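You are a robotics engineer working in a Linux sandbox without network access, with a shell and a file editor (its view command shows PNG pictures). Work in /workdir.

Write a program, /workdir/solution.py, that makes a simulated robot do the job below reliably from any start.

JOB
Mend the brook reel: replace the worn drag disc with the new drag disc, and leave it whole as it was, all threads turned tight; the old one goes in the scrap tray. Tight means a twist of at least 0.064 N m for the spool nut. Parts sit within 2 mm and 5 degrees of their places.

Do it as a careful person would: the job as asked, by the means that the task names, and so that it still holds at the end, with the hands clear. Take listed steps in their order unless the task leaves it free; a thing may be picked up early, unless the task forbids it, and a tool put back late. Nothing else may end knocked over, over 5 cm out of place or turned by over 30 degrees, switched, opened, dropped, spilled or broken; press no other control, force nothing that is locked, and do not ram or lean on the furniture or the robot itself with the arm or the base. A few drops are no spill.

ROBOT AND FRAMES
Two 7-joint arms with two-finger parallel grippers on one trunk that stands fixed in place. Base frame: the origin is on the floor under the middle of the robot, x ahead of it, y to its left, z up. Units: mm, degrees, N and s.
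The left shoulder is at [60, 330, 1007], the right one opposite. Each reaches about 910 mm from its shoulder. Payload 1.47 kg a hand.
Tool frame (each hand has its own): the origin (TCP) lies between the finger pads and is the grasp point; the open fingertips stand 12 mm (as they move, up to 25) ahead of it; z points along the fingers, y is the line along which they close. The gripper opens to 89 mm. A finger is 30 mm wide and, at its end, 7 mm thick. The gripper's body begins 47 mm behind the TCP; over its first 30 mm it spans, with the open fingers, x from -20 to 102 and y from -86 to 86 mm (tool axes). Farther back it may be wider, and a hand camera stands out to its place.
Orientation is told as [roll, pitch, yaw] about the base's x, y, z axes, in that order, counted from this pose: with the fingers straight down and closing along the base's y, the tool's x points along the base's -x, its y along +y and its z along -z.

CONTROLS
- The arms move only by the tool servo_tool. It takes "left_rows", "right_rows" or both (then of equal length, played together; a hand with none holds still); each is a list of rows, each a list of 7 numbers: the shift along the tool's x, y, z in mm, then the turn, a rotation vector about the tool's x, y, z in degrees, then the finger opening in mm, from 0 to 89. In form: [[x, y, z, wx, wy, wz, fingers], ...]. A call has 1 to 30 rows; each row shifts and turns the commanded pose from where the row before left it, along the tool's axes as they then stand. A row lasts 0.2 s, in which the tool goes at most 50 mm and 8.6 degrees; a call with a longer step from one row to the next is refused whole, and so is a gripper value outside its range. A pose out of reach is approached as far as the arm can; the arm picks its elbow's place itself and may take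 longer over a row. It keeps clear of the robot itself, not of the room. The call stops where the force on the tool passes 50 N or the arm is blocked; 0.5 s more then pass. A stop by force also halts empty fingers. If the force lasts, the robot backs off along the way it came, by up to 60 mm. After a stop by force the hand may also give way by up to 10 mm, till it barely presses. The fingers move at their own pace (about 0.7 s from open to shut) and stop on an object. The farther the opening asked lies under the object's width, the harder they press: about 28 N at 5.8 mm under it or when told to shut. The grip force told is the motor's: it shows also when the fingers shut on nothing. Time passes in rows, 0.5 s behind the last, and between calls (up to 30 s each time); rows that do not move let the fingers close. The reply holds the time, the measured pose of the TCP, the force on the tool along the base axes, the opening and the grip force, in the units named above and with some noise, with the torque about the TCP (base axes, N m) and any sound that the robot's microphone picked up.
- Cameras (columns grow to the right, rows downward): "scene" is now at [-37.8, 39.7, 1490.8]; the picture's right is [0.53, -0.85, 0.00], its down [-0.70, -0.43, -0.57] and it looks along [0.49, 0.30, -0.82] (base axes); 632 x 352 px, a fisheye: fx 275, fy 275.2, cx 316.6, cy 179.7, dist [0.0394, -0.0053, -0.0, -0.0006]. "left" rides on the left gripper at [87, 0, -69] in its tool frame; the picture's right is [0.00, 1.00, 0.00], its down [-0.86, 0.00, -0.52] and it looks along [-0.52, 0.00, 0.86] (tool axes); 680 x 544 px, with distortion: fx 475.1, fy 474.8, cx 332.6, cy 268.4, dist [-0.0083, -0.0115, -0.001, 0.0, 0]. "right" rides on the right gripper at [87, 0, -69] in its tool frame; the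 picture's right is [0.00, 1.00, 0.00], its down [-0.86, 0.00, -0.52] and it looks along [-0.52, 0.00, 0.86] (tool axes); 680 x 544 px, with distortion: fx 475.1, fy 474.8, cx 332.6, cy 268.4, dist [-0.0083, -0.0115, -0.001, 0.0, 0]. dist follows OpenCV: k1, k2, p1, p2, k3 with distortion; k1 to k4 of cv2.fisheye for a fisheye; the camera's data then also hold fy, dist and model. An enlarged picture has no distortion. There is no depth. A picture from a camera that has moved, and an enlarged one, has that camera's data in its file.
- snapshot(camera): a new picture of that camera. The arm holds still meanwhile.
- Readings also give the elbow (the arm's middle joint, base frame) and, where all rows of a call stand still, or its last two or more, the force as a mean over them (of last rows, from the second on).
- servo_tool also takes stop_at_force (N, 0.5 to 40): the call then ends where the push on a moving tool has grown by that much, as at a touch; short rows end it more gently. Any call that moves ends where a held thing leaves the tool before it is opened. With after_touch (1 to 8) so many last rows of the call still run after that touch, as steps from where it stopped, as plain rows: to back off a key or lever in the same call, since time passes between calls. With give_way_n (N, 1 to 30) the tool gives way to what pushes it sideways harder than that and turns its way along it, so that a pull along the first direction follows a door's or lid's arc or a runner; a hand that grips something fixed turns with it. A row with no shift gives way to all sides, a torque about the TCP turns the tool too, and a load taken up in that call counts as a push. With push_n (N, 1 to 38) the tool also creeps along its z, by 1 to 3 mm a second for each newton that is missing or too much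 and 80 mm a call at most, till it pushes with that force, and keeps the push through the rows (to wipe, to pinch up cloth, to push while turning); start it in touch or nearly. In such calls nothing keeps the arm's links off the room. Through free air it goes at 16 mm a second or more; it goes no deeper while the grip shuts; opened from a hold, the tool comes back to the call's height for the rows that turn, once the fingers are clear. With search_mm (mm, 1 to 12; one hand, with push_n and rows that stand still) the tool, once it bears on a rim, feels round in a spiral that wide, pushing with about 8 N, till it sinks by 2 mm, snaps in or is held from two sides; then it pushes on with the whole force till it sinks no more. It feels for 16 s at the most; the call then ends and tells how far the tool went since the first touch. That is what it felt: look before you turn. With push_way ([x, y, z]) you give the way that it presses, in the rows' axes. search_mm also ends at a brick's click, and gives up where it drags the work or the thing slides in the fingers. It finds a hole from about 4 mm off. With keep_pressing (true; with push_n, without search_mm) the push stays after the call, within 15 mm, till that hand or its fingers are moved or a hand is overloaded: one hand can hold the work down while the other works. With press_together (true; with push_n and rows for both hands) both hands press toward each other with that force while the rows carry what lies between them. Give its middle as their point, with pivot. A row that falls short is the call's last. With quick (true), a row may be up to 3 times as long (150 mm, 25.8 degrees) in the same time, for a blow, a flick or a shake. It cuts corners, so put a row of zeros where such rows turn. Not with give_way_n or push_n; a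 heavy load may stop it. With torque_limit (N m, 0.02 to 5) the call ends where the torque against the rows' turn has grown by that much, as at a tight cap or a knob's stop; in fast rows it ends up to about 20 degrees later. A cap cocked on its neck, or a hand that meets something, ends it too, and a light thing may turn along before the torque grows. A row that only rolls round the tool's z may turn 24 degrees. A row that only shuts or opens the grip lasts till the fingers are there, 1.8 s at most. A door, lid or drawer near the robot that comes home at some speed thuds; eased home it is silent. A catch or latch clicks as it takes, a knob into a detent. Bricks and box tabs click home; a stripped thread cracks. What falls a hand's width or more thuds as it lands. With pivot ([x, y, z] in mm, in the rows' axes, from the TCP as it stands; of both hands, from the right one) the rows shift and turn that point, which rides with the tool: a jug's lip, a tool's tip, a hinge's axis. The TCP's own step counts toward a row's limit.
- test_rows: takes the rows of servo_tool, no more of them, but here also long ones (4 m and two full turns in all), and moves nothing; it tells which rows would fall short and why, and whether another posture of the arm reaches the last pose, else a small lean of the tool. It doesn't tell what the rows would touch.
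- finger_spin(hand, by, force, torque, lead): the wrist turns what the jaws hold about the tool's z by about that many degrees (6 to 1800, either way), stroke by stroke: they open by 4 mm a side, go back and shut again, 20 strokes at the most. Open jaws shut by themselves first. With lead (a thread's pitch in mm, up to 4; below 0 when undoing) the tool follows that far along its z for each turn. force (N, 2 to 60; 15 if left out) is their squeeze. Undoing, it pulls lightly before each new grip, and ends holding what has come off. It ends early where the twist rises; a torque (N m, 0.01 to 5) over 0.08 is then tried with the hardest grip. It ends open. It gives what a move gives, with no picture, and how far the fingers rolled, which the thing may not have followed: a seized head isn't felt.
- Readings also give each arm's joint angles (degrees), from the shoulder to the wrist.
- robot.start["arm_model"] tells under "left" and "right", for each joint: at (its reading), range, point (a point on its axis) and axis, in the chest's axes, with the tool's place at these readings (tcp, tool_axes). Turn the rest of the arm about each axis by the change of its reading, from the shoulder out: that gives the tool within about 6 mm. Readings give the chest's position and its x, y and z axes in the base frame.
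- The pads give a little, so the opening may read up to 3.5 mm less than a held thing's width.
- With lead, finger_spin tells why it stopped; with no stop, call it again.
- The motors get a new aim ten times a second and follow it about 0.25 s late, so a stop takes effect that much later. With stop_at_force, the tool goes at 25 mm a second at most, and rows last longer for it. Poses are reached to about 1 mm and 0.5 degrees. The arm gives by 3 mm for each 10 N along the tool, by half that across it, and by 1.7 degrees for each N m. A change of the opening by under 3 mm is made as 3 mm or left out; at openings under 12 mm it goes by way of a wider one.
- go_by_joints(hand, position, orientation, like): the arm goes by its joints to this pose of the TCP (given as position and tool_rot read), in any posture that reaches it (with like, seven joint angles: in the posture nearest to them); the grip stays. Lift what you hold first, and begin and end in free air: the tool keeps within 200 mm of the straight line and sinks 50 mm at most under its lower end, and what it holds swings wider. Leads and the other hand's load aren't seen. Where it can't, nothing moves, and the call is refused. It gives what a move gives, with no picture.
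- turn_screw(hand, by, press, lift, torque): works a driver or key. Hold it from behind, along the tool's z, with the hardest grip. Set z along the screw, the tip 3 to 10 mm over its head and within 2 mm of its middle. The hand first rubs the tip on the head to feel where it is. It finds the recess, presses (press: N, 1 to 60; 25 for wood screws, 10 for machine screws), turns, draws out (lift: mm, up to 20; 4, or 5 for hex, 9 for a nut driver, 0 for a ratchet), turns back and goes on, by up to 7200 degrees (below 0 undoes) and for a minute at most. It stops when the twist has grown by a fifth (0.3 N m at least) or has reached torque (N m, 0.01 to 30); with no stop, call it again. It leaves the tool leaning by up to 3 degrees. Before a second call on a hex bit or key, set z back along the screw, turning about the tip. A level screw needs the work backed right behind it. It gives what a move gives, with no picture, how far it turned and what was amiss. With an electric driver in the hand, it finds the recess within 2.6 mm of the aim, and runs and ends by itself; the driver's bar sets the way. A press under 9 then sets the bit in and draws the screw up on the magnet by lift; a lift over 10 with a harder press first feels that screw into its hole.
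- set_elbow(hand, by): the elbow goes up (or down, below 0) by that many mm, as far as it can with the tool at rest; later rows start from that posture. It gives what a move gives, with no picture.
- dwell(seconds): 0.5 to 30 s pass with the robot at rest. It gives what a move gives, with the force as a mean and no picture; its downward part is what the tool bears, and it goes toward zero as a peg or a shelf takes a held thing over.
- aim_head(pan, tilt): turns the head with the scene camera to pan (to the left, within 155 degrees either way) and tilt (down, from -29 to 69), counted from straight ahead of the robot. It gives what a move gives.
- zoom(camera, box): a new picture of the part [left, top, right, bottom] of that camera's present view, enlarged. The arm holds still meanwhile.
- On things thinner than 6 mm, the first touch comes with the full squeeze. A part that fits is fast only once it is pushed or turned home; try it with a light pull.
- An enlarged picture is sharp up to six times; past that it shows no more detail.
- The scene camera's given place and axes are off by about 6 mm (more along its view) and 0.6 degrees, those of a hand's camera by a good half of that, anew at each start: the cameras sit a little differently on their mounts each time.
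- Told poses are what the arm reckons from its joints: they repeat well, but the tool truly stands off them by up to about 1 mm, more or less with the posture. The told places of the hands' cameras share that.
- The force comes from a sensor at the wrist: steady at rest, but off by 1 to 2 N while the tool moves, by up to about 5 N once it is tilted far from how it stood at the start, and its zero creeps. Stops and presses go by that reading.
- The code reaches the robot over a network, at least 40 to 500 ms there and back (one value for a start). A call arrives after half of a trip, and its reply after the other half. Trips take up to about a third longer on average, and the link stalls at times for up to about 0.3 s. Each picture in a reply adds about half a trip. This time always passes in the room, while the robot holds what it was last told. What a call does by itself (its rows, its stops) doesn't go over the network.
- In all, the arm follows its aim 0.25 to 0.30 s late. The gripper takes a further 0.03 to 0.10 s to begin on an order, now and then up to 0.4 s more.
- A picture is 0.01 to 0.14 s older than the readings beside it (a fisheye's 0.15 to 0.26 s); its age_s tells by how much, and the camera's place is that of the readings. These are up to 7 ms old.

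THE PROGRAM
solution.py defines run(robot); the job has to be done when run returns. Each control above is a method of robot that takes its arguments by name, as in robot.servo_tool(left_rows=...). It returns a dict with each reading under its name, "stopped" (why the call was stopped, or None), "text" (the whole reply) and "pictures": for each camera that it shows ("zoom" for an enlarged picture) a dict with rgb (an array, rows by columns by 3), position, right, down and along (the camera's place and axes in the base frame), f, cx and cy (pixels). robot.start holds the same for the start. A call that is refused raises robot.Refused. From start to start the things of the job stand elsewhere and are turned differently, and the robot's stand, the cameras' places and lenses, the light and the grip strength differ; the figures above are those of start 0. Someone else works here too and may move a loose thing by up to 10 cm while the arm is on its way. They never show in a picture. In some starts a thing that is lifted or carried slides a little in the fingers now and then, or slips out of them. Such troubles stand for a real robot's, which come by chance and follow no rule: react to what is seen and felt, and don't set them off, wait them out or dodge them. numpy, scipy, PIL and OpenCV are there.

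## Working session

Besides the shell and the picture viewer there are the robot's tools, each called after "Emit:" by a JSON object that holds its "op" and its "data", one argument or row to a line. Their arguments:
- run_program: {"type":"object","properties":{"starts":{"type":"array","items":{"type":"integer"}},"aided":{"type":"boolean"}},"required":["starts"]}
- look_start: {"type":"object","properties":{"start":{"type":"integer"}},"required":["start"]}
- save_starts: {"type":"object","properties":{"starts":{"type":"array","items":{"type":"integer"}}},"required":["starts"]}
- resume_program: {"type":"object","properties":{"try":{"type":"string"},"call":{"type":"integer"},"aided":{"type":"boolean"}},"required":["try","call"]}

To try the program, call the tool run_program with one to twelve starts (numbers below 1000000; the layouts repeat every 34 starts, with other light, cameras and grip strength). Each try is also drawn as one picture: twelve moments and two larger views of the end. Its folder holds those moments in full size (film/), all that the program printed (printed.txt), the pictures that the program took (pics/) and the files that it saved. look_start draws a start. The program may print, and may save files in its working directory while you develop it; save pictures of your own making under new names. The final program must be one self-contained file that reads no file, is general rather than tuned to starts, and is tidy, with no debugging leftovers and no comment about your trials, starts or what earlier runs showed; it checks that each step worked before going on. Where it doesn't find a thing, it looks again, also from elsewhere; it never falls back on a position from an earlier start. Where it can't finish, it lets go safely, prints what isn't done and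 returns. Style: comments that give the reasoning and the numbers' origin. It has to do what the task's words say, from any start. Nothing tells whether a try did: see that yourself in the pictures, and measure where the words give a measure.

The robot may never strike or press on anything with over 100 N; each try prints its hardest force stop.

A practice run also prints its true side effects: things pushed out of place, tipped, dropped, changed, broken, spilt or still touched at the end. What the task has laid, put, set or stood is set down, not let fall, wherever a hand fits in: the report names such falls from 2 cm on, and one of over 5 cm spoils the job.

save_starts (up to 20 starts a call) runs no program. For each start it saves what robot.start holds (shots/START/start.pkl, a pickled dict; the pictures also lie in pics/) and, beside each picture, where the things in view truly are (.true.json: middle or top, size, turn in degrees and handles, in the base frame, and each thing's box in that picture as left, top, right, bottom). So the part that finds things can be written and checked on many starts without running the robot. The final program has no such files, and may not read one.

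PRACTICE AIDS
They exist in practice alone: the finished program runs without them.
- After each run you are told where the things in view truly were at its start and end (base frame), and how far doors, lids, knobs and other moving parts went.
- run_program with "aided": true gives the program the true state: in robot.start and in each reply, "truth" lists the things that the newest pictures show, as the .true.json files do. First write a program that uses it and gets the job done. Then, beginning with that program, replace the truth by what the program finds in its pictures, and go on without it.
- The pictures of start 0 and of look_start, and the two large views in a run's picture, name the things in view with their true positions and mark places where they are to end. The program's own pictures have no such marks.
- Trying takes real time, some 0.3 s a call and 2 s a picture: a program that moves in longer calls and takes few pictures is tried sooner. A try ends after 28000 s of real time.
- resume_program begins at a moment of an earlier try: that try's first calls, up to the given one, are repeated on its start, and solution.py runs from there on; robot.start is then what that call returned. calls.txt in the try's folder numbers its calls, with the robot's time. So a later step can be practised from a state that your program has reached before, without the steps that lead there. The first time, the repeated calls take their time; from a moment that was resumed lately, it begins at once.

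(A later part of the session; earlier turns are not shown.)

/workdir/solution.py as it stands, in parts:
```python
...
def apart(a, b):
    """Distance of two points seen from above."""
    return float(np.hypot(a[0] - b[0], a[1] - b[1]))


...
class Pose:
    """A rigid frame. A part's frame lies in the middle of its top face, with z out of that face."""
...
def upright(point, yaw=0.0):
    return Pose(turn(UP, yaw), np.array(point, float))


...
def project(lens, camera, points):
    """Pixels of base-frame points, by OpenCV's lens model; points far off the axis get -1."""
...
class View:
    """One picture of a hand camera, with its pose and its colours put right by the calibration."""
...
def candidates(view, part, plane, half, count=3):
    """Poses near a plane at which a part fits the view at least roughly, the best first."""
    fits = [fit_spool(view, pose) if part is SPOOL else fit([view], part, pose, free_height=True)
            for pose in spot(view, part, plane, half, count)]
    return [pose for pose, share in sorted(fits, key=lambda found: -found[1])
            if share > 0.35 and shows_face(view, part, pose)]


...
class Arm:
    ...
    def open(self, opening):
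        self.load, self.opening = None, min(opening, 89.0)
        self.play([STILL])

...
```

View /workdir/runs/030_start152/film.png

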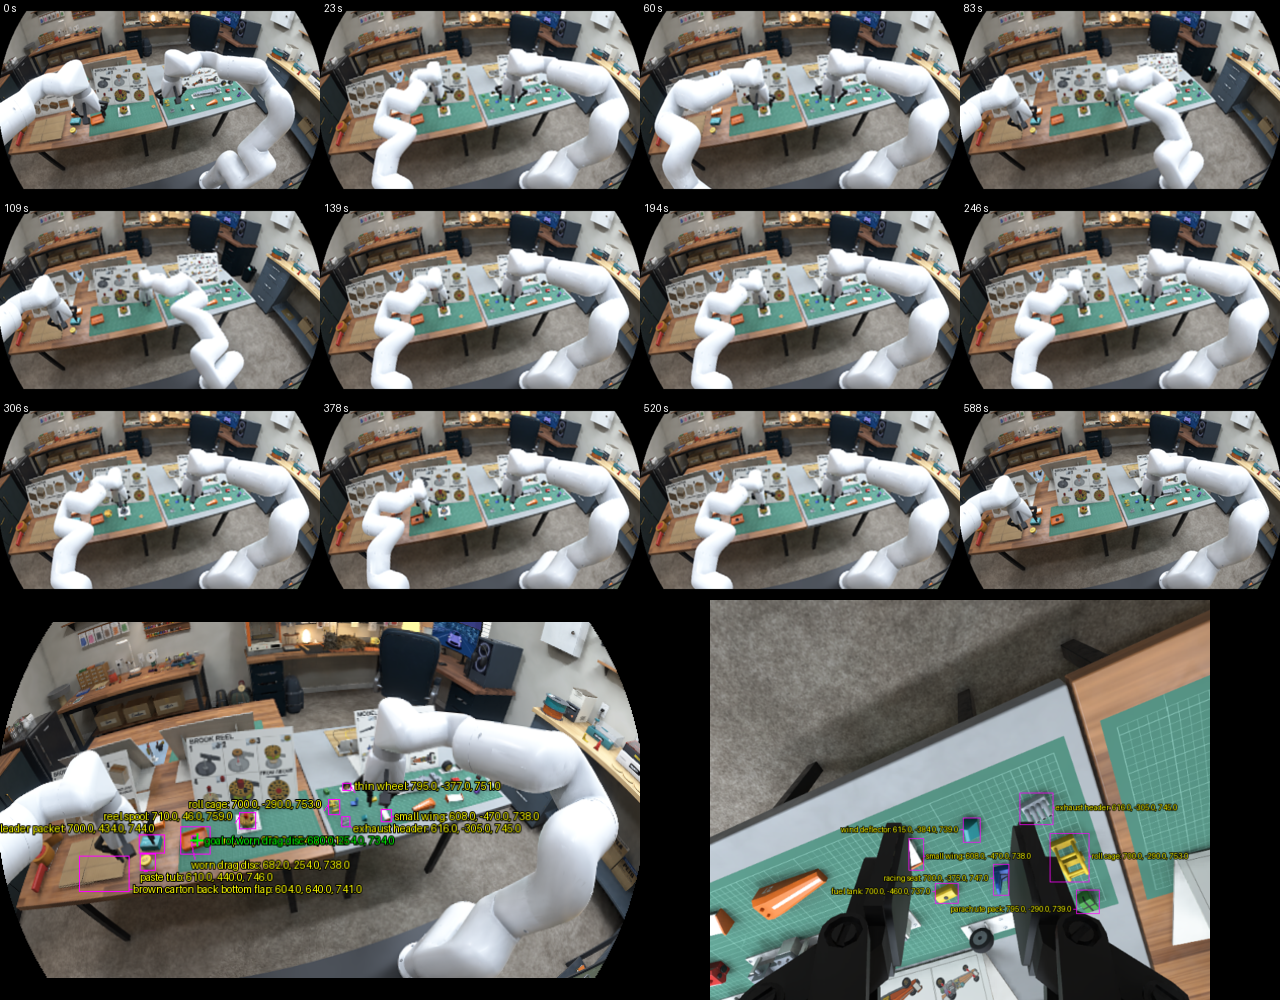

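View /workdir/runs/030_start155/film.png

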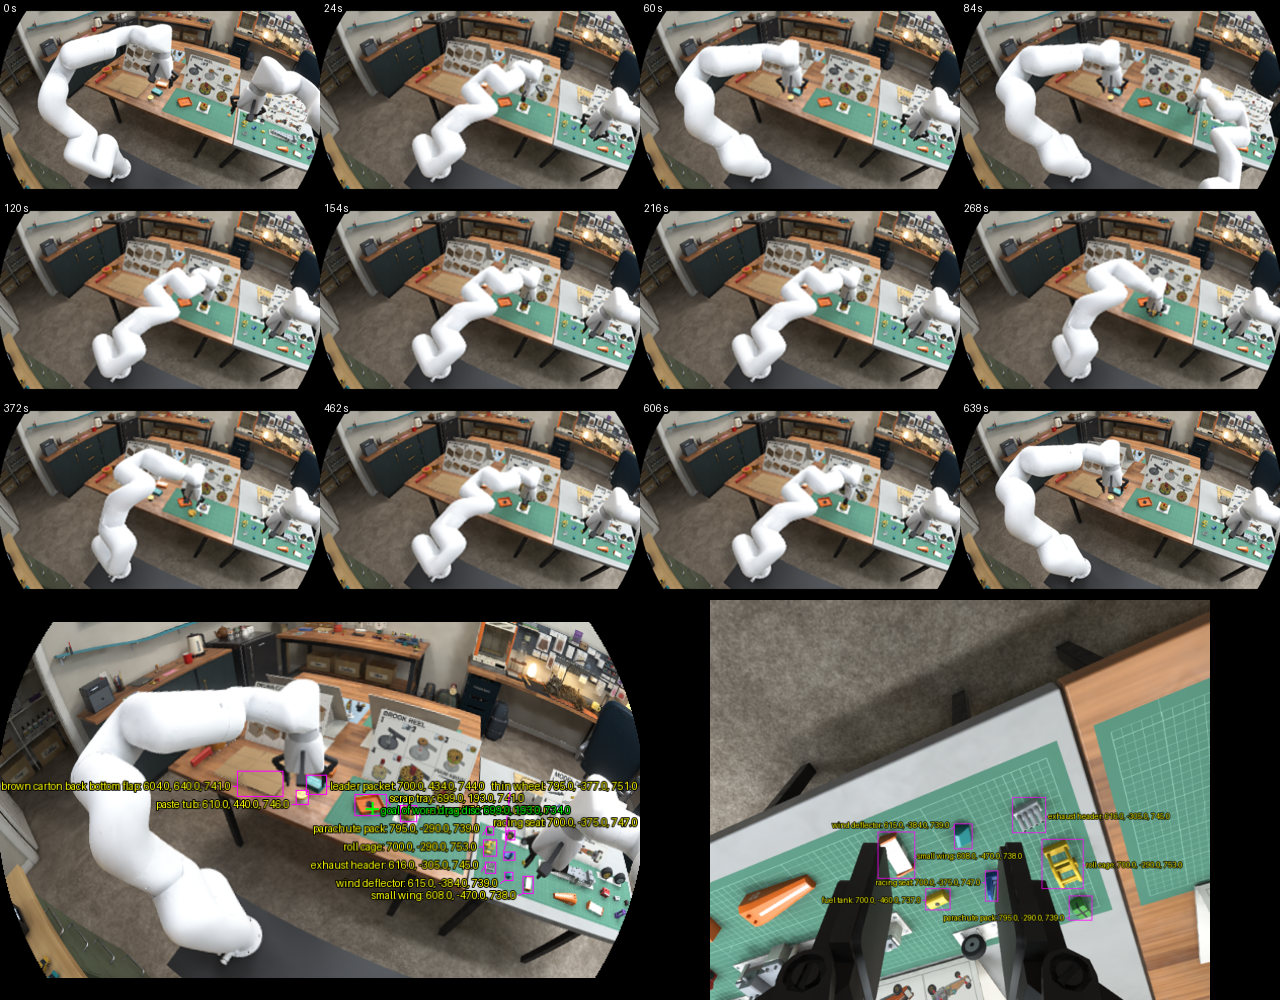

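```bash
cd /workdir && ls runs/030_start152 && ls runs/030_start152/pics | head -20 && ls runs/030_start152/pics | wc -l && sed -n 1,400p runs/030_start152/calls.txt | cut -c1-150 | awk 'NR%1==0' | tail -60; sed -n 1040,1485p solution.py
```

```text
calls.txt
film
film.png
pics
printed.txt
solution.py
000_left.json
000_left.png
000_right.json
000_right.png
000_scene.json
000_scene.png
005_left.json
005_left.png
007_zoom.json
007_zoom.png
009_zoom.json
009_zoom.png
012_zoom.json
012_zoom.png
014_zoom.json
014_zoom.png
017_zoom.json
017_zoom.png
019_zoom.json
019_zoom.png
146
307 473.5 s servo_tool
308 475.3 s servo_tool
309 478.9 s servo_tool
310 480.4 s servo_tool
311 483.1 s servo_tool
312 484.7 s servo_tool
313 487.5 s servo_tool
314 489.0 s servo_tool
315 492.7 s servo_tool
316 494.2 s servo_tool
317 497.0 s servo_tool
318 498.5 s servo_tool
319 501.3 s servo_tool
320 502.8 s servo_tool
321 505.5 s servo_tool
322 507.7 s servo_tool
323 510.4 s servo_tool
324 511.9 s servo_tool
325 515.4 s servo_tool
326 517.2 s servo_tool
327 520.2 s servo_tool
328 521.7 s servo_tool
329 524.4 s servo_tool
330 525.9 s servo_tool
331 528.6 s servo_tool
332 530.0 s servo_tool
333 532.8 s servo_tool
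334 534.7 s servo_tool
335 537.5 s servo_tool
336 539.3 s servo_tool
337 542.0 s servo_tool
338 543.8 s servo_tool
339 546.5 s servo_tool
340 549.4 s servo_tool
341 552.3 s servo_tool
342 555.6 s servo_tool
343 558.5 s servo_tool
344 561.0 s servo_tool
345 563.8 s servo_tool
346 565.4 s servo_tool
347 567.0 s servo_tool
348 568.0 s servo_tool
349 568.9 s servo_tool
350 569.8 s servo_tool
351 570.7 s servo_tool
352 571.6 s servo_tool
353 572.5 s servo_tool
354 573.4 s servo_tool
355 574.5 s servo_tool
356 575.8 s servo_tool
357 577.9 s servo_tool
358 578.0 s zoom
359 579.5 s servo_tool
360 579.7 s zoom
361 581.1 s servo_tool
362 581.2 s zoom
363 583.5 s servo_tool
364 583.7 s zoom
365 585.6 s servo_tool
366 588.2 s go_by_joints
        """Off the cradle plate, which is 100 by 92 mm with its middle 8 mm toward the foot."""
        offset = upright(self.spindle, self.foot).inverse().apply(pose.t)[:2] - (8, 0)
        return np.max(np.abs(offset) - (50, 46)) > part.width / 2

    def in_tray(self, part, pose):
        if apart(pose.t, self.tray.t) > 150:
            return False
        offset = self.locate_tray().inverse().apply(pose.t)
        return np.all(np.abs(offset[:2]) < np.array(TRAY_SIZE) / 2 - 12) and offset[2] < part.height + 4

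    # ---- handling

    def reel_yaw(self):
        """The tool's yaw that puts the fingers between the frame's pillars, within the wrist's inward range."""
        sign = self.worker.sign
        return sign * ((sign * self.foot + 20) % 180 - 20)

    def plan_grip(self, arm, part, pose, doubt=0.0):
        """The tool's pose to take a loose part, as deep as its neighbours and the ground allow."""
        waist, axis, lean, easy = part.waist(pose), pose.R[:, 2], arm.lean(pose.t), arm.easy_yaw(pose.t)
        if lean > MOST_LEAN:
            raise Stuck(f"the {part.name} lies out of reach")
        deepest = max(part.depth - part.rim / 2, 5 * np.hypot(*axis[:2]))
        # Held with this yaw, the spool goes back into the reel with its knob where it was.
        wished = wrap(arm.sign * (self.reel_yaw() + self.spool_turn(pose) - easy))
        wished = wished if part is SPOOL and -8 < wished < 170 and not lean else 0
        plans = []
        for inward, shift in product([wished, *range(5, 180, 5)], (0, -5, 5, -9, 9)):
            axes = tool_turn(easy, lean) @ turn(UP, -arm.sign * inward)
            span, askew = part.span(axis, axes[:, 1]), abs(axes[:, 1] @ axis)
            length = finger_length(span)
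            tool = Pose(axes, waist - axes @ (shift, 0, length))
            tips = tool.apply([(x, side * (span / 2 + out), length) for x in range(-15, 16, 5)
                               for side in (-1, 1) for out in (0, part.spare / 2 + 2, part.spare / 2 + 7)])
            # The tips keep 1.3 mm over things beside them, a little more than the arm's error.
            depth, roomy = (min(deepest, np.min(tips[:, 2] - self.relief(tips, part, margin)) - 1.3)
                            for margin in (1.5, 10))
            lack = deepest - depth
            if span != part.width:      # by its faces it is held well from 10 mm under its top; a second choice
                askew, lack = np.sqrt(1 - askew ** 2), max(10 - part.width / 2 - depth, 0) + 3
            # Askew by more than 0.35, the jaws would twist the part or miss its size.
            cost = (3 * lack + 0.2 * (deepest - roomy) + 0.1 * abs(shift) + 0.01 * abs(inward - wished)
                    + 10 * askew + 100 * max(askew - 0.35, 0))
            plans.append((cost + doubt * self.random.random(), tool.shifted(UP * -depth)))
        return min(plans, key=lambda plan: plan[0])[1]

    def grip_pose(self, part, pose, yaw, depth=None):
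        """The tool's pose to grip a part on the spindle."""
        return Pose(tool_turn(yaw), pose.t + UP * (finger_length(part.width) - (depth or part.depth)))

    def reach_round(self, arm, part, tool, axis=UP):
        """Bring the open fingers down round a part that lies with its axis in a direction."""
        tumbled = axis[2] < np.cos(np.radians(LEVEL))
        above = tool.shifted(UP * (part.depth + 6 + (part.width / 2 if tumbled else 0)))
        self.travel(arm, above, part.span(axis, tool.R[:, 1]) + part.spare)
        arm.settle(above, within=1.0)
        if arm.feel(tool, step=2.5) and arm.pose.t[2] > tool.t[2] + 1.5:
            raise Mishap(f"the fingers met something over the {part.name}")
        arm.settle(tool, within=0.8)

    def pick(self, arm, part, pose, doubt=0.0):
        """Take hold of a part and note how it sits in the fingers."""
        if not self.on_spindle(pose):
            tool = self.plan_grip(arm, part, pose, doubt)
        elif part is NUT:
            return self.unscrew()
        else:
            # The jaws draw the reel to the middle of its play, where it does not bind and come up with the part.
            tool = self.grip_pose(part, upright((*self.reel.t[:2], pose.t[2])), self.reel_yaw())
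            pose = pose if part is SPOOL else upright((*self.spindle[:2], pose.t[2]))
        self.reach_round(arm, part, tool, pose.R[:, 2])
        arm.grip(part, pose)
        if part is not WORN and pose.tilt < LEVEL:
            view = arm.look(pose.t, part.width / 2 + 8)
            expected = arm.tool_in(view) @ arm.grasp
            seen, share = fit([view], part, expected, free_height=True)
            if share > 0.5 and abs(seen.t[2] - expected.t[2]) < 3:
                arm.grasp = arm.tool_in(view).inverse() @ seen

    def carry(self, arm, point, axes):
        """Carry the load's face to above a point, no higher than what stands in the way, so that a slip does
        little harm. Returns the tool's pose that would bring the face to the point itself."""
        part, start = arm.load, arm.pose @ arm.grasp
        goal = Pose(axes, point - axes @ arm.grasp.t)
        # The fingers' corners stand 13 mm out from the part. The tray is always cleared, as it may have been moved.
        tops = self.relief(np.linspace(start.t, point, 40), part, part.width / 2 + 15)
        face = max(self.height + TRAY_HEIGHT, *tops) + 4 + max(part.hang(start.R), part.hang(axes @ arm.grasp.R))
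        arm.rise(arm.pose.t[2] + face - start.t[2], step=12)
        self.places[part] = goal @ arm.grasp
        arm.move(goal.shifted(UP * (face - point[2])), step=25)
        return goal

    def release(self, arm, part):
        arm.open(part.width + part.spare)
        arm.rise(arm.pose.t[2] + part.depth + 12, step=10)

    def put_down(self, arm, point, axes):
        """Set the load down on the bench or in the tray; point is the ground under it."""
        part = arm.load
        goal = self.carry(arm, point + UP * part.hang(axes @ arm.grasp.R), axes)
        # Anything unforeseen is lower than the tray, and is felt on the way down.
        touched = arm.feel(goal.shifted(UP * 6), step=4) or arm.feel(goal.shifted(UP * -7))
        if touched and arm.pose.t[2] > goal.t[2] + 9:
            raise Mishap(f"the {part.name} met something on its way down")
        self.places[part] = goal @ arm.grasp
        self.release(arm, part)

    def check_grasp(self, arm):
        """Look whether the load has slid in the fingers, and follow it if it has."""
        part = arm.load
        view = arm.look((arm.pose @ arm.grasp).t, part.width / 2 + 8)
        expected = arm.tool_in(view) @ arm.grasp
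        seen, share = fit([view], part, expected)
        if share > 0.55 and np.linalg.norm(seen.t - expected.t) < 0.4:
            return
        trials = [fit([view], part, expected.shifted(UP * -drop), True, True) for drop in (0, 2, 4, 6)]
        seen, share = max(trials, key=lambda trial: trial[1])
        if share < 0.55 or seen.tilt > 6:
            raise Mishap(f"the {part.name} sits askew in the fingers")
        arm.grasp = arm.tool_in(view).inverse() @ seen

    def thread_on(self, arm, rest, axes):
        """Lower the load over the spindle till its face is at rest (a height over the bench)."""
        part = arm.load
        self.carry(arm, self.level(self.spindle, rest), axes)
        self.check_grasp(arm)
        if part is NUT and abs(arm.grasp.t[0]) > 2:     # turning it would swing the reel round the tool's axis
            raise Mishap("the nut sits off the middle of the fingers")
        goal = Pose(axes, self.level(self.spindle, rest) - axes @ arm.grasp.t)
        tip = goal.shifted(UP * (SPINDLE.seat + part.height - rest))      # the load's foot level with the tip
        # The aim is put right on the way down, so that the joints' play stays on one side.
        arm.move(tip.shifted(UP * 2.5))
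        if apart(arm.pose.t, tip.t) > 0.5:
            arm.move(Pose(arm.pose.R, tip.t + UP * 1.2))
        # The spindle's cone and shoulder take up about 1 mm; if the part lands on one, places round it are tried.
        drift = np.zeros(3)
        for shift in [np.zeros(3)] * 2 + [radius * heading(angle) for radius in (1, 2) for angle in (0, 180, 90, 270)]:
            aim = Pose(arm.pose.R, goal.t + shift - drift)
            if drift.any():
                arm.move(Pose(aim.R, np.array([*aim.t[:2], arm.pose.t[2] + 2.5])))
            # Sliding down it rubs with up to 3 N, since the cradle lets the reel follow only so far.
            arm.feel(aim.shifted(UP * -3.5), step=0.8 if part is NUT else 1.2, force=4.5)
            if goal.t[2] + 1.5 <= arm.pose.t[2] < tip.t[2] - 6:
                # Past the shoulder it can only be rubbing, so it is pushed on from where it is.
                arm.feel(arm.pose.shifted(UP * (goal.t[2] - 3.5 - arm.pose.t[2])), step=1.2, force=6.0)
            if arm.pose.t[2] < goal.t[2] + 1.5:
                return
            drift = (arm.pose.t - aim.t) * (1, 1, 0)
        if part is not NUT or self.nut_is_free():
            raise Mishap(f"the {part.name} does not go onto the spindle")

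    def let_go(self, arm):
        """After a mishap: set down whatever the fingers may still hold, open them and draw back."""
        part, arm.load = arm.load, None
        if part is not None:
            def held():
                return arm.read("width") > arm.opening + 3

            face = arm.pose @ arm.grasp
            # What is threaded on the spindle stays there: lifting it might drag the reel out of its cradle.
            threaded = self.on_spindle(face) and face.t[2] - part.height < self.height + SPINDLE.seat - 1.5
            if held() and not threaded and not self.clear_of_reel(part, face):
                arm.feel(arm.pose.shifted(UP * (self.height + SPINDLE.seat + 8 + part.height - face.t[2])), step=5)
                arm.feel(arm.pose.shifted((self.spare_place - face.t) * (1, 1, 0)), step=5)
            if held() and not threaded:
                arm.feel(Pose(arm.pose.R, self.level(arm.pose.t, 12)), step=2.5)
            self.places[part] = upright(self.level(arm.pose.t, part.seat if threaded else part.height))
            arm.open(part.width + part.spare)
        if not arm.parked:
            arm.rise(self.height + NUT.seat + 35, step=10)

    # ---- the nut

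    def stroke_start(self, clockwise):
        """Open fingers round the nut's top, 1.7 mm over the knob, at the start of a quarter turn.

        The strokes go round the place where the reel was found, in the middle of its play in the cradle.
        """
        arm = self.worker
        yaw = self.reel_yaw() + (90 * arm.sign if clockwise == (arm.sign > 0) else 0)
        return self.grip_pose(NUT, upright(self.level(self.reel.t, NUT.seat)), yaw, depth=4.3)

    def take_nut(self, start):
        """Grip the nut on the spindle; it stands 0.7 mm higher for each turn that it is undone."""
        arm = self.worker
        self.reach_round(arm, NUT, start)
        rise = 0.7 * np.clip(self.undone / 360, 0, THREAD_TURNS)
        arm.grip(NUT, upright(self.level(start.t, NUT.seat + rise)))

    def nut_is_free(self):
        """Lift the held nut by 6 mm. While the thread holds, the reel follows, still between its cradle's lugs."""
        arm, gripped = self.worker, self.worker.pose
        arm.move(gripped.shifted(UP * 6), step=2, rest=1)
        seen = candidates(arm.look(self.reel.t, 40), SPOOL, upright(self.reel.t + UP * 2), 5, 1)
        if seen and seen[0].t[2] - self.reel.t[2] < 0.3 * (arm.pose.t[2] - gripped.t[2]):
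            return True
        arm.feel(gripped, step=2)
        return False

    def slacken(self):
        self.tight = False
        self.take_nut(self.stroke_start(clockwise=False))
        self.worker.roll(-90)
        self.undone = 90.0
        self.release(self.worker, NUT)

    def unscrew(self):
        """Turn the nut off by quarter turns; ends holding it free."""
        arm, start = self.worker, self.stroke_start(clockwise=False)
        self.tight = False
        self.take_nut(start)
        while self.undone < 360 * (THREAD_TURNS + 3):
            arm.roll(-90)
            self.undone += 90
            if self.undone >= 360 * (THREAD_TURNS + 0.5):       # half a turn to spare
                grasp = arm.pose.inverse() @ upright(self.level(arm.pose.t, NUT.seat + 0.7 * THREAD_TURNS))
                if self.nut_is_free():
                    arm.grasp = grasp
                    return
            self.next_stroke(start)
        self.undone = 360 * THREAD_TURNS
        raise Mishap("the nut does not come off")

    def next_stroke(self, start):
        """Take a new grip at start. The place is put right by halves, as single readings scatter by 0.5 mm."""
        pose = self.worker.pose
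        error = start.t - pose.t
        self.worker.regrip(wrap(pose.yaw - start.yaw), start.R.T @ np.where(np.abs(error) > 0.5, error / 2, 0))

    def start_nut(self):
        """Set the held nut on the spindle and give it a first stroke.

        The fingers then leave straight upward: at this depth they would catch the spool's knob on the way back.
        """
        arm = self.worker
        self.thread_on(arm, NUT.seat + 0.7 * THREAD_TURNS, self.stroke_start(clockwise=True).R)
        arm.move(arm.pose.shifted(UP * -0.5))       # about 2 N, for the thread to catch
        self.undone = 360 * THREAD_TURNS - 90
        arm.roll(90, torque_limit=0.07)
        self.release(arm, NUT)

    def screw_down(self):
        """Turn the nut, which stands on the spindle, down to the spool and tight."""
        arm, start = self.worker, self.stroke_start(clockwise=True)
        self.take_nut(start)
        while self.undone > -360 * 2:
            # The running torque is under 0.02 N m and the readings scatter by as much again. In the last
            # turn the guard is keener and the rows are short, so that the stop comes in time.
            step, limit = (22.5, 0.07) if self.undone > 270 else (10, 0.04)
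            if arm.roll(90, step, torque_limit=limit):
                self.next_stroke(start)
                self.tight = self.tighten()
                if self.tight:
                    return self.release(arm, NUT)
            self.undone -= 90
            self.next_stroke(start)
        self.undone = 360 * THREAD_TURNS
        raise Mishap("the nut does not take the thread")

    def tighten(self):
        """Turn on in small steps from a fresh grip, and tell whether the twist has passed what is asked.

        It climbs over some 20 degrees of the nut, and the hand gives as much again. Twice the twist asked
        for covers the sensor's error of 0.01 N m; a weaker grip slips before that, which does no harm.
        """
        arm, twists = self.worker, []
        zero = arm.read("torque")[2]
        while len(twists) < 9 and max(twists, default=0) < 2 * TIGHT:
            arm.roll(6)
            twists.append(arm.read("torque")[2] - zero)
        return max(twists) > TIGHT + 0.025

    # ---- transfers

    def to_mat(self, part, pose, carrier, taker):
        self.spare_place = self.free_place(part, pose.t, carrier, taker)
        self.pick(carrier, part, pose, self.doubt)
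        self.put_down(carrier, self.spare_place, carrier.swung(self.spare_place))

    def to_side(self, part, pose, arm):
        self.to_mat(part, pose, arm, self.worker)

    def to_tray(self, part, pose, arm):
        self.locate_tray()
        taker = self.tray_arm()
        if arm is not taker:
            return self.to_mat(part, pose, arm, taker)
        self.spare_place = self.tray.t
        self.pick(arm, part, pose, self.doubt)
        self.put_down(arm, self.tray.t, tool_turn(arm.easy_yaw(self.tray.t), min(arm.lean(self.tray.t), MOST_LEAN)))

    def lies_ready(self, part, pose):
        """Whether the worker can take a part squarely and to the full depth, as fitting it needs."""
        if self.worker.lean(pose.t) or not self.clear_of_reel(part, pose):
            return False
        return np.linalg.norm(self.plan_grip(self.worker, part, pose).t - self.grip_pose(part, pose, 0).t) < 2

    def to_spindle(self, part, pose, arm):
        if not self.on_spindle(pose) and not self.lies_ready(part, pose):
            return self.to_mat(part, pose, arm, self.worker)
        if part is NUT and self.on_spindle(pose):
            if self.tight:      # and yet not fitted, so the spool is out of its place
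                self.slacken()
                self.turn_spool(self.places[SPOOL])
            return self.screw_down()
        if part is SPOOL and self.seated(part, pose):
            return self.turn_spool(pose)
        if not self.on_spindle(pose):
            self.spare_place = self.level(pose.t)
            self.sight_spindle()
        self.pick(arm, part, pose)
        if part is NUT:
            self.start_nut()
            self.screw_down()
        else:
            self.thread_on(arm, part.seat, tool_turn(self.reel_yaw()))
            self.release(arm, part)

    def turn_spool(self, pose):
        """Turn the seated spool toward its old place. Gripped 4.5 mm deep, the fingers pass over the pillars."""
        arm, by = self.worker, np.clip(self.spool_turn(pose), -90, 90)
        yaw = self.reel_yaw() + max(by * arm.sign, 0) * arm.sign
        self.reach_round(arm, SPOOL, self.grip_pose(SPOOL, pose, yaw, depth=4.5))
        arm.grip(SPOOL, pose)
        arm.roll(by, step=10, torque_limit=0.15)
        self.places[SPOOL] = upright(pose.t, pose.yaw - by)
        self.release(arm, SPOOL)

    def set_right(self, part, pose, arm):
        """One move toward having a tumbled part face up on the mat."""
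        if pose.tilt < np.degrees(np.arctan2(part.width, part.height)) - 15:
            return self.to_mat(part, pose, arm, self.worker)        # let go, it drops onto its back
        ready = self.turning_place is not None and apart(pose.t, self.turning_place) < 40
        # It is tipped with the fingers pointing away from the robot, so its face must point toward the robot.
        if pose.tilt > 171:
            pose = facing(pose.t, 0.01 * heading(arm.easy_yaw(pose.t) + 180) - UP)
        if ready and abs(arm.inward(pose) - 180) < 35:
            self.turning_place = None       # if it fails here, another place is tried
            self.tip_over(part, pose, arm)
            self.turning_place = pose.t
            return
        # At the mat's near edge the wrist is over nothing. It must not pass over the spool or the tray.
        edge = [self.spindle + (-150, arm.sign * aside, 0) for aside in (60, 0, 120, -60, 180)]
        lanes = [np.linspace(point + (20, 0, 0), point - (100, 0, 0), 7) for point in edge]
        source = edge[np.argmin([self.relief(lane, part, 70).max() + self.doubt * self.random.random()
                                 for lane in lanes])]
        self.spare_place = self.turning_place = place = self.free_place(part, source, arm, self.worker)
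        self.pick(arm, part, pose, self.doubt)
        self.put_down(arm, place, turn(UP, arm.easy_yaw(place) + 180 - pose.yaw) @ arm.pose.R)

    def tip_over(self, part, pose, arm):
        """Grip a part with the tool leant far over, bring the tool upright and a little past, and set it down.

        That turns it by 70 to 85 degrees: from its side onto its back, or from its face onto its side.
        """
        waist, length, slant = part.waist(pose), finger_length(part.width), np.radians(-TIPPING_LEAN)
        # The waist comes 5 mm inside the fingertips, as near their middle as keeps their low corner off the mat.
        shift = np.clip((waist[2] - self.height - 1.3 - 5 * np.cos(slant)) / np.sin(slant) - 15, -14.5, 0)
        contact, axes = np.array([shift, 0, length - 5]), tool_turn(pose.yaw, TIPPING_LEAN)
        self.spare_place = self.level(waist)
        arm.park()      # from that posture the shoulder and the forearm have room to turn
        self.reach_round(arm, part, Pose(axes, waist - axes @ contact), pose.R[:, 2])
        arm.grip(part, pose)

        def gap(lean):
            """How far the fingers' low corner is over the mat when the part touches it."""
            axes = tool_turn(pose.yaw, lean)
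            return (axes @ ((15, 0, length) - arm.grasp.t))[2] + part.hang(axes @ arm.grasp.R)

        lean = max((lean for lean in range(0, 21) if gap(lean) > 0.8), default=0)
        self.put_down(arm, self.level(waist), tool_turn(pose.yaw, lean))

    def tray_arm(self):
        """Up to 12 degrees of lean a disc is still set down gently; farther off, the other hand takes over."""
        return self.worker if self.worker.lean(self.tray.t) < 12 else self.nearest_arm(self.tray.t)

    def bring(self, part, transfer, done):
        """Look, and transfer the part, until it is seen to be done."""
        def choose_arm(point):
            if apart(point, self.spindle) < 30:
                return self.worker
            wished = self.tray_arm() if part is WORN else self.worker
            return self.nearest_arm(point) if wished.lean(point) else wished

        self.doubt = 0.0
        for _ in range(14):
            try:
                self.draw_back()
                pose = self.locate(part, choose_arm)
                if pose.tilt > LEVEL and part is not WORN and not self.on_spindle(pose):
                    self.set_right(part, pose, choose_arm(pose.t))
                elif done(part, pose):
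                    return
                else:
                    transfer(part, pose, choose_arm(pose.t))
            except Mishap as mishap:
                print(f"Trying again: {mishap}.")
                self.doubt += 2.0
        raise Stuck(f"the {part.name} could not be brought to its place")

    def draw_back(self):
        for arm in self.arms:
            self.let_go(arm)

    # ---- the steps

    def prepare(self):
        """Find all that the job needs before the reel is opened."""
        for _ in range(3):
            try:
                self.draw_back()
                self.find_reel()
                self.calibrate_cameras()
                self.locate_tray()
                return
            except Mishap as mishap:
                print(f"Trying again: {mishap}.")
        raise Stuck("the reel could not be measured")

    def steps(self):
        yield "find the reel and the scrap tray", self.prepare
        yield "have the new drag disc at hand", lambda: self.bring(NEW, self.to_side, self.lies_ready)
        yield "take off the spool nut", lambda: self.bring(NUT, self.to_side, self.clear_of_reel)
        yield "take off the spool", lambda: self.bring(SPOOL, self.to_side, self.clear_of_reel)
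        yield "put the worn drag disc in the scrap tray", lambda: self.bring(WORN, self.to_tray, self.in_tray)
        yield "fit the new drag disc", lambda: self.bring(NEW, self.to_spindle, self.seated)
        yield "fit the spool", lambda: self.bring(SPOOL, self.to_spindle, self.spool_fitted)
        yield "turn the spool nut on tight", lambda: self.bring(NUT, self.to_spindle, self.nut_fitted)


def run(robot):
    mender = Mender(robot)
    steps = list(mender.steps())
    try:
        while steps:
            steps[0][1]()
            steps.pop(0)
        print("The reel is mended.")
    except (Stuck, Mishap, robot.Refused) as reason:
        print(f"Stopped: {reason}. Not done: {'; '.join(name for name, _ in steps)}.")
    for arm in mender.arms:
        try:
            mender.let_go(arm)
            arm.park()
        except (Mishap, robot.Refused) as reason:
            print(f"The {arm.side} hand is not drawn back: {reason}.")
```

```bash
cd /workdir && cat runs/030_start152/pics/007_zoom.json | head -c 700; echo; cat > dev/t60.py <<'E'
import sys, glob, json, re, os
import numpy as np, cv2
from PIL import Image
sys.path.insert(0,'/workdir')
import solution as S
Y={150:95,151:-55,152:45,153:-55,154:145,155:45,156:-55,157:-55,158:-55,159:45,160:95,161:-55}
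def load(f):
    d=json.load(open(f)); d['rgb']=np.array(Image.open(f[:-5]+'.png').convert('RGB')); return d
tiles=[]
for s,y in Y.items():
    fs=sorted(glob.glob(f'runs/030_start{s}/pics/*_zoom.json'))
    best=None
    for f in fs:
        v=S.View(load(f),S.Pose(np.eye(3),np.zeros(3)))
        p=S.upright((710,y,750.))
        px=S.project(v.picture,v.camera,p.t)
        h,w=v.rgb.shape[:2]
        if not(0<px[0]<w and 0<px[1]<h): continue
        try: c=S.candidates(v,S.NEW,p,8,1)
        except Exception: c=[]
        if c and S.apart(c[0].t,p.t)<8 and abs(c[0].t[2]-750)<9: best=f
    row=[]
    for f in (best,fs[-1]):
        im=np.array(Image.open(f[:-5]+'.png').convert('RGB')) if f else np.zeros((200,200,3),np.uint8)
        im=cv2.resize(im,(240,200),interpolation=cv2.INTER_AREA)
        cv2.putText(im,f'{s} {os.path.basename(f)[:3] if f else "none"}',(4,16),0,0.55,(255,255,0),2)
        row.append(im)
    tiles.append(np.hstack(row))
Image.fromarray(np.vstack([np.hstack(tiles[i:i+3]) for i in range(0,12,3)])).save('dev/m60.png')
E
python3 dev/t60.py
```

```text
{"position": [604.2, 34.7, 924.6], "right": [0.1714, 0.9852, -0.0005], "down": [0.8437, -0.1465, 0.5166], "along": [0.5088, -0.089, -0.8563], "f": 981.0, "cx": 197.7, "cy": 245.8, "age_s": 0.048}
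```

```bash
cd /workdir && for s in 152 155; do echo == $s; cat runs/030_start$s/printed.txt | head; awk '{printf "%s:%s:%s ", $1,$2,substr($4,1,2)} END{print ""}' runs/030_start$s/calls.txt | fold -w 220 | head -22; done; sed -n 640,760p solution.py
```

```text
== 152
Trying again: the new drag disc is not in the fingers.
Trying again: the spool is not in the fingers.
The reel is mended.
1:1.2:go 2:3.4:go 3:6.0:se 4:6.2:sn 5:8.8:se 6:8.9:zo 7:11.0:se 8:11.1:zo 9:13.3:se 10:13.4:zo 11:15.2:se 12:15.4:zo 13:17.2:se 14:17.3:zo 15:20.1:se 16:20.2:zo 17:22.7:se 18:22.8:zo 19:24.7:se 20:24.8:zo 21:28.4:se 22:3
4.5:se 23:35.3:se 24:37.9:se 25:38.8:se 26:39.8:se 27:41.9:se 28:44.8:go 29:47.6:se 30:47.8:zo 31:50.0:se 32:50.2:zo 33:52.5:se 34:54.9:go 35:58.1:se 36:58.3:sn 37:59.8:se 38:60.0:sn 39:61.5:se 40:61.6:sn 41:64.4:se 42:6
4.5:sn 43:66.2:se 44:66.4:sn 45:68.3:go 46:71.7:se 47:72.7:se 48:72.9:zo 49:74.0:se 50:75.2:se 51:76.3:se 52:76.4:zo 53:77.5:se 54:79.5:se 55:79.7:sn 56:81.8:se 57:83.1:se 58:85.0:se 59:86.8:se 60:87.8:se 61:90.1:se 62:9
1.7:se 63:91.8:zo 64:93.7:se 65:93.9:sn 66:96.6:se 67:96.7:zo 68:98.1:se 69:98.3:zo 70:100.5:se 71:100.7:sn 72:103.5:se 73:104.8:se 74:106.4:se 75:108.1:se 76:109.3:se 77:109.5:zo 78:110.9:se 79:112.8:se 80:114.9:se 81:1
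17.0:se 82:118.5:se 83:119.6:se 84:121.2:se 85:122.3:se 86:124.3:go 87:128.6:se 88:128.7:zo 89:130.9:se 90:131.1:zo 91:132.8:se 92:132.9:zo 93:134.3:se 94:134.5:zo 95:136.3:se 96:136.5:sn 97:138.6:se 98:140.4:se 99:141.7
:se 100:143.1:se 101:146.0:se 102:147.4:se 103:150.2:se 104:151.7:se 105:154.6:se 106:156.1:se 107:158.8:se 108:160.3:se 109:163.2:se 110:164.7:se 111:167.5:se 112:168.9:se 113:171.9:se 114:173.5:se 115:176.3:se 116:177.
8:se 117:180.6:se 118:182.0:se 119:184.8:se 120:186.5:se 121:189.3:se 122:191.2:se 123:194.0:se 124:195.5:se 125:198.3:se 126:199.8:se 127:202.5:se 128:203.9:se 129:206.7:se 130:208.2:se 131:210.9:se 132:212.4:se 133:215
.2:se 134:216.8:se 135:219.7:se 136:221.1:se 137:223.8:se 138:225.3:se 139:228.1:se 140:229.6:se 141:232.4:se 142:234.0:se 143:236.8:se 144:238.3:se 145:241.1:se 146:242.7:se 147:245.6:se 148:247.1:se 149:249.9:se 150:25
1.4:se 151:252.9:se 152:253.0:zo 153:254.3:se 154:255.5:se 155:258.6:se 156:260.5:se 157:261.5:se 158:262.8:se 159:264.2:se 160:267.7:se 161:267.8:zo 162:269.2:se 163:269.4:zo 164:271.5:se 165:271.7:zo 166:274.5:se 167:2
74.6:zo 168:277.3:se 169:277.4:sn 170:279.9:se 171:281.0:se 172:283.5:se 173:285.1:se 174:286.0:se 175:287.3:se 176:287.4:zo 177:289.0:se 178:290.6:se 179:291.2:se 180:292.3:se 181:293.4:se 182:294.6:se 183:294.7:zo 184:
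296.9:se 185:297.0:zo 186:299.8:se 187:299.9:zo 188:301.3:se 189:301.5:zo 190:303.8:se 191:304.0:sn 192:306.2:se 193:308.2:se 194:309.8:se 195:311.7:se 196:312.6:se 197:313.8:se 198:315.1:se 199:317.7:se 200:320.3:se 201
:322.2:se 202:323.3:se 203:324.4:se 204:325.9:se 205:327.1:se 206:327.3:zo 207:328.7:se 208:328.8:zo 209:330.6:se 210:330.7:sn 211:334.1:se 212:334.2:zo 213:335.6:se 214:335.8:zo 215:337.6:se 216:337.8:zo 217:339.4:se 21
8:340.7:se 219:342.8:se 220:343.6:se 221:344.9:se 222:345.1:zo 223:346.8:se 224:348.9:se 225:349.0:zo 226:350.0:se 227:351.0:se 228:357.8:se 229:358.8:se 230:359.9:se 231:361.3:se 232:362.6:se 233:362.7:zo 234:364.1:se 2
35:364.3:zo 236:365.8:se 237:366.0:zo 238:368.0:se 239:368.1:zo 240:370.8:se 241:370.9:zo 242:374.2:se 243:375.4:se 244:378.1:se 245:378.9:se 246:380.2:se 247:380.4:zo 248:381.9:se 249:384.8:se 250:384.9:zo 251:385.9:se 
252:386.8:se 253:393.8:se 254:394.9:se 255:396.1:se 256:397.4:se 257:398.6:se 258:398.8:zo 259:400.9:se 260:401.0:zo 261:402.9:se 262:403.9:se 263:404.9:se 264:407.4:se 265:408.3:se 266:409.5:se 267:411.6:se 268:412.6:se
 269:413.9:se 270:414.8:se 271:417.6:se 272:417.8:zo 273:419.9:se 274:420.0:zo 275:422.5:se 276:422.6:zo 277:424.0:se 278:424.1:zo 279:425.8:se 280:425.9:zo 281:427.9:se 282:429.7:se 283:430.6:se 284:432.4:se 285:433.7:s
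e 286:433.9:zo 287:435.7:se 288:439.0:se 289:439.1:zo 290:440.2:se 291:441.1:se 292:443.3:se 293:444.1:se 294:445.6:se 295:446.7:se 296:448.0:se 297:451.2:se 298:453.3:se 299:454.6:se 300:456.4:se 301:459.1:se 302:460.6:
se 303:463.4:se 304:465.6:se 305:468.5:se 306:469.9:se 307:473.5:se 308:475.3:se 309:478.9:se 310:480.4:se 311:483.1:se 312:484.7:se 313:487.5:se 314:489.0:se 315:492.7:se 316:494.2:se 317:497.0:se 318:498.5:se 319:501.3
:se 320:502.8:se 321:505.5:se 322:507.7:se 323:510.4:se 324:511.9:se 325:515.4:se 326:517.2:se 327:520.2:se 328:521.7:se 329:524.4:se 330:525.9:se 331:528.6:se 332:530.0:se 333:532.8:se 334:534.7:se 335:537.5:se 336:539.
3:se 337:542.0:se 338:543.8:se 339:546.5:se 340:549.4:se 341:552.3:se 342:555.6:se 343:558.5:se 344:561.0:se 345:563.8:se 346:565.4:se 347:567.0:se 348:568.0:se 349:568.9:se 350:569.8:se 351:570.7:se 352:571.6:se 353:572
.5:se 354:573.4:se 355:574.5:se 356:575.8:se 357:577.9:se 358:578.0:zo 359:579.5:se 360:579.7:zo 361:581.1:se 362:581.2:zo 363:583.5:se 364:583.7:zo 365:585.6:se 366:588.2:go 
== 155
Trying again: the new drag disc is not in the fingers.
The reel is mended.
1:1.6:go 2:3.7:go 3:6.6:se 4:6.8:sn 5:9.6:se 6:9.8:zo 7:12.0:se 8:12.2:zo 9:14.3:se 10:14.7:zo 11:16.6:se 12:16.8:zo 13:18.7:se 14:18.9:zo 15:21.6:se 16:21.8:zo 17:24.3:se 18:24.5:zo 19:26.4:se 20:26.6:zo 21:30.3:se 22:3
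4.5:se 23:35.4:se 24:38.1:se 25:39.0:se 26:39.9:se 27:41.2:se 28:43.9:go 29:46.9:se 30:47.1:zo 31:49.2:se 32:49.4:zo 33:51.1:se 34:53.5:go 35:56.2:se 36:56.4:sn 37:57.6:se 38:57.8:sn 39:59.9:go 40:63.3:se 41:65.2:se 42:6
5.4:zo 43:66.5:se 44:67.6:se 45:68.7:se 46:69.0:zo 47:70.0:se 48:72.3:se 49:72.5:sn 50:75.6:se 51:76.9:se 52:78.7:se 53:79.5:se 54:81.2:se 55:82.5:se 56:82.7:zo 57:84.2:se 58:86.2:se 59:88.1:se 60:90.3:se 61:91.4:se 62:9
2.5:se 63:94.2:se 64:95.3:se 65:97.9:go 66:101.5:se 67:101.8:zo 68:103.2:se 69:103.4:zo 70:105.2:se 71:105.4:zo 72:106.9:se 73:107.1:zo 74:108.9:se 75:109.2:sn 76:111.3:se 77:113.3:se 78:114.6:se 79:116.1:se 80:118.9:se 
81:120.5:se 82:123.3:se 83:124.8:se 84:127.6:se 85:129.1:se 86:132.0:se 87:133.6:se 88:136.7:se 89:138.1:se 90:141.0:se 91:142.5:se 92:145.5:se 93:147.0:se 94:149.8:se 95:151.3:se 96:154.2:se 97:155.7:se 98:158.5:se 99:1
60.1:se 100:162.8:se 101:164.3:se 102:167.0:se 103:168.6:se 104:171.4:se 105:172.9:se 106:175.7:se 107:177.4:se 108:180.3:se 109:181.9:se 110:184.9:se 111:186.4:se 112:189.4:se 113:190.9:se 114:193.7:se 115:195.2:se 116:
198.3:se 117:200.0:se 118:202.8:se 119:204.3:se 120:207.3:se 121:208.8:se 122:211.6:se 123:213.1:se 124:215.8:se 125:217.3:se 126:220.3:se 127:221.8:se 128:224.7:se 129:226.2:se 130:227.7:se 131:227.8:zo 132:229.1:se 133
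:230.6:se 134:233.7:se 135:235.7:se 136:236.8:se 137:238.1:se 138:239.7:se 139:243.2:se 140:243.3:zo 141:244.8:se 142:245.0:zo 143:246.5:se 144:246.7:zo 145:248.8:se 146:249.0:zo 147:251.8:se 148:251.9:sn 149:253.9:se 15
0:255.0:se 151:257.5:se 152:258.4:se 153:260.0:se 154:260.1:zo 155:261.6:se 156:263.3:se 157:266.2:se 158:268.1:se 159:269.2:se 160:270.5:se 161:272.0:se 162:273.3:se 163:273.5:zo 164:275.9:se 165:276.1:zo 166:278.9:se 1
67:279.0:zo 168:280.5:se 169:280.7:zo 170:283.6:se 171:283.8:sn 172:285.7:se 173:286.0:sn 174:288.8:se 175:290.7:se 176:291.6:se 177:293.7:se 178:295.8:se 179:297.1:se 180:299.3:se 181:302.0:se 182:304.0:se 183:305.1:se 
184:306.2:se 185:307.7:se 186:309.1:se 187:309.4:zo 188:310.8:se 189:311.1:zo 190:313.1:se 191:313.3:sn 192:316.2:se 193:316.4:zo 194:317.9:se 195:318.1:zo 196:320.2:se 197:320.4:zo 198:322.3:se 199:323.6:se 200:325.3:se
 201:326.8:se 202:327.0:zo 203:328.9:se 204:330.0:se 205:331.1:se 206:332.3:se 207:332.5:zo 208:334.0:se 209:334.2:zo 210:336.2:se 211:336.4:zo 212:339.1:se 213:340.5:se 214:343.1:se 215:344.0:se 216:345.0:se 217:345.9:s
e 218:347.2:se 219:347.4:zo 220:349.1:se 221:351.3:se 222:351.5:zo 223:352.5:se 224:359.2:se 225:360.3:se 226:361.8:se 227:363.0:se 228:364.5:se 229:365.8:se 230:366.0:zo 231:367.6:se 232:367.7:zo 233:369.4:se 234:369.6:
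zo 235:371.9:se 236:372.1:zo 237:374.5:se 238:374.7:zo 239:376.2:se 240:377.3:se 241:379.9:se 242:381.2:se 243:381.4:zo 244:383.0:se 245:384.9:se 246:385.1:zo 247:386.2:se 248:387.2:se 249:393.2:se 250:395.5:se 251:396.6
:se 252:397.9:se 253:399.2:se 254:400.5:se 255:400.7:zo 256:402.9:se 257:403.0:zo 258:405.6:se 259:405.8:zo 260:407.2:se 261:407.4:zo 262:409.0:se 263:409.1:zo 264:410.9:se 265:412.9:se 266:413.7:se 267:415.8:se 268:416.
8:se 269:418.2:se 270:418.4:zo 271:420.9:se 272:424.2:se 273:424.4:zo 274:425.4:se 275:426.4:se 276:428.4:se 277:429.3:se 278:430.9:se 279:432.0:se 280:433.3:se 281:436.6:se 282:438.7:se 283:440.8:se 284:442.9:se 285:446
.5:se 286:448.0:se 287:450.8:se 288:452.3:se 289:455.0:se 290:457.1:se 291:460.0:se 292:461.9:se 293:464.8:se 294:466.7:se 295:469.6:se 296:471.2:se 297:474.1:se 298:475.6:se 299:478.4:se 300:479.9:se 301:482.7:se 302:48
4.6:se 303:487.4:se 304:489.3:se 305:492.2:se 306:493.7:se 307:496.9:se 308:498.4:se 309:501.2:se 310:502.7:se 311:505.5:se 312:507.1:se 313:510.0:se 314:511.9:se 315:515.3:se 316:516.8:se 317:519.7:se 318:521.3:se 319:5
24.1:se 320:525.7:se 321:528.8:se 322:530.3:se 323:533.2:se 324:536.6:se 325:539.5:se 326:540.6:se 327:543.3:se 328:544.2:se 329:545.1:se 330:546.0:se 331:547.0:se 332:547.9:se 333:548.8:se 334:549.7:se 335:550.6:se 336:
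551.6:se 337:554.7:se 338:557.5:se 339:560.3:se 340:561.3:se 341:562.2:se 342:563.1:se 343:564.9:se 344:565.8:se 345:567.0:se 346:568.0:se 347:568.9:se 348:569.8:se 349:571.7:se 350:573.1:se 351:575.2:se 352:575.4:zo 353
:577.0:se 354:577.2:zo 355:578.6:se 356:578.8:zo 357:581.0:se 358:581.2:zo 359:583.4:se 360:585.3:se 361:586.6:se 362:588.1:se 363:589.3:se 364:590.8:se 365:593.6:se 366:594.9:se 367:597.6:se 368:598.9:se 369:599.8:se 37
0:600.9:se 371:602.3:se 372:605.6:se 373:606.5:se 374:608.8:se 375:609.7:se 376:611.0:se 377:612.8:se 378:615.6:se 379:616.5:se 380:617.4:se 381:618.3:se 382:619.2:se 383:620.1:se 384:621.0:se 385:622.0:se 386:623.0:se 3
            self.reply = self.robot.servo_tool(**{f"{self.side}_rows": rows[first:first + 30]}, **guard)
            stopped = self.reply["stopped"]
            # The pads read up to 3.5 mm under a part's width.
            if self.load and ("left the tool" in (stopped or "") or abs(self.read("width") - self.span) > 3.5):
                raise Mishap(f"the {self.load.name} is not in the fingers")
            if stopped and not guard:
                raise Mishap(f"the {self.side} arm was stopped: {stopped}")
            if stopped:
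                return True
        return False

    def move(self, goal, step=40.0, rest=0, **guard):
        """Go straight to a pose, by at most step mm and 8 degrees a row, and stand still for rest rows."""
        swing = self.inward(goal) - self.inward(self.pose)
        if abs(swing) > 150:        # the shorter way round might pass the wrist's stop
            self.move(Pose(turn(UP, self.sign * swing / 2) @ self.pose.R, (self.pose.t + goal.t) / 2), step)
        pose = self.pose
        shift, twist = pose.R.T @ (goal.t - pose.t), to_rotvec(pose.R.T @ goal.R)
        count = int(np.ceil(max(np.linalg.norm(shift) / step, np.linalg.norm(twist) / 8, 1)))
        rows = [[*(from_rotvec(twist * k / count).T @ shift / count), *(twist / count)] for k in range(count)]
        return self.play(rows + [STILL] * rest, **guard)

    def settle(self, goal, within):
        """Take up the joints' play, about 1 mm. Part steps do not overshoot when the play changes sides."""
        for _ in range(4):
            error = goal.t - self.pose.t
            if np.abs(error).max() <= within and np.abs(to_rotvec(self.pose.R.T @ goal.R)).max() < 0.8:
                return
            self.move(goal.shifted(-np.clip(0.35 * error, -0.4, 0.4)))
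        if np.linalg.norm(goal.t - self.pose.t) > 3:
            raise Mishap(f"the {self.side} arm does not reach its aim")

    def rise(self, height, step=40.0):
        """Go straight up till the TCP is at least at that height."""
        if self.pose.t[2] < height - 1:
            self.move(self.pose.shifted(UP * (height - self.pose.t[2])), step)

    def feel(self, goal, step=1.5, force=3.0):
        """Go slowly till a touch. 3 N is just above the sensor's error in motion; the servo's lag
        adds some 3 N for each mm of a row. Returns whether it touched."""
        way, before = goal.t - self.pose.t, np.array(self.read("contact_force"))
        stopped = self.move(goal, step, stop_at_force=force)
        # The guard counts from the start of each call, so it can miss a touch near a call's end.
        return stopped or (before - self.read("contact_force")) @ way > 2.5 * np.linalg.norm(way)

    def open(self, opening):
        self.load, self.opening = None, min(opening, 89.0)
        self.play([STILL])

    def grip(self, part, pose):
        """Close on a part that was seen at a pose. Asking for 10 mm less than its size gives the full force."""
        self.load, self.span = part, part.span(pose.R[:, 2], self.pose.R[:, 1])
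        self.opening = max(self.span - 10, 0.0)
        self.grasp = self.pose.inverse() @ pose
        self.grasp.t[1] -= part.waist(self.grasp)[1]        # the jaws draw it to their middle
        self.play([STILL] * 2)

    def roll(self, degrees, step=22.5, **guard):
        """Turn about the tool's z, clockwise as seen from above."""
        count = int(np.ceil(abs(degrees) / step))
        return self.play([(0, 0, 0, 0, 0, degrees / count)] * count, **guard)

    def regrip(self, degrees, shift):
        """Let go of the load, roll, shift a little and grip again. The shifting row lets the arm catch up."""
        wide = self.load.width + self.load.spare
        self.play([(*STILL, wide)] + [(0, 0, 0, 0, 0, degrees / 4, wide)] * 4 + [(*shift, 0, 0, 0, wide), STILL])

    def park(self):
        """Up and back to the arm's own side, out of the other one's way, elbow up."""
        if self.parked:
            return
        home = Pose(tool_turn(25 * self.sign), self.shoulder + (400, 0, -10))
        self.rise(home.t[2] - 120)
        try:
            # With the wrist's joint near -150 the tool has half a turn of inward yaw ahead of it.
            self.reply = self.robot.go_by_joints(hand=self.side, position=home.t.tolist(),
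                                                 orientation=[0, 0, 25 * self.sign], like=[0, 0, 0, 100, 0, 80, -150])
        except self.robot.Refused:
            self.move(home)
        self.parked = True

    # ---- camera

    def snapshot(self):
        return View(self.robot.snapshot(camera=self.side)["pictures"][self.side], self.mount, self.gains)

    def look(self, point, half):
        """An enlarged picture of what lies within half of a point."""
        camera = self.pose @ self.told_mount @ self.mount
        size = np.array(self.lens["rgb"].shape[1::-1])
        # Past six times, enlarging shows no more.
        share = np.clip(2 * half * self.lens["f"] / np.linalg.norm(point - camera.t) / size[1], 1 / 6, 1)
        corner = np.clip(project(self.lens, camera, point) - share * size / 2, 0, size * (1 - share))
        reply = self.robot.zoom(camera=self.side, box=[int(v) for v in (*corner, *(corner + share * size))])
        return View(reply["pictures"]["zoom"], self.mount, self.gains)

    def tool_in(self, view):
        """The tool's pose when a picture was taken; the camera's data have more digits than the readings."""
        return view.told @ self.told_mount.inverse()


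class Bench:
    """The two arms and what they have seen: finds the reel, the loose parts, the tray and free room."""

    def __init__(self, robot):
        self.arms = [Arm(robot, "left"), Arm(robot, "right")]
        self.height = 730.0     # a usual bench, as a first guess; it is then felt on the nut
        self.felt = False
        self.worker = None      # the arm nearer to the reel; only it reaches the reel upright
        self.reel = None        # pose of the spool's face as found
        self.spindle = None     # the spindle's axis at bench height; the reel has 1 mm of play in its cradle
        self.foot = None        # direction from the spindle to the reel's foot
        self.tray = None
        self.places = {}        # where each part was seen last

    def level(self, point, over=0.0):
        """The point that lies so high over the bench, above or below the given one."""
        return np.array([point[0], point[1], self.height + over])

    def nearest_arm(self, point):
        return min(self.arms, key=lambda arm: apart(point, arm.shoulder))
```

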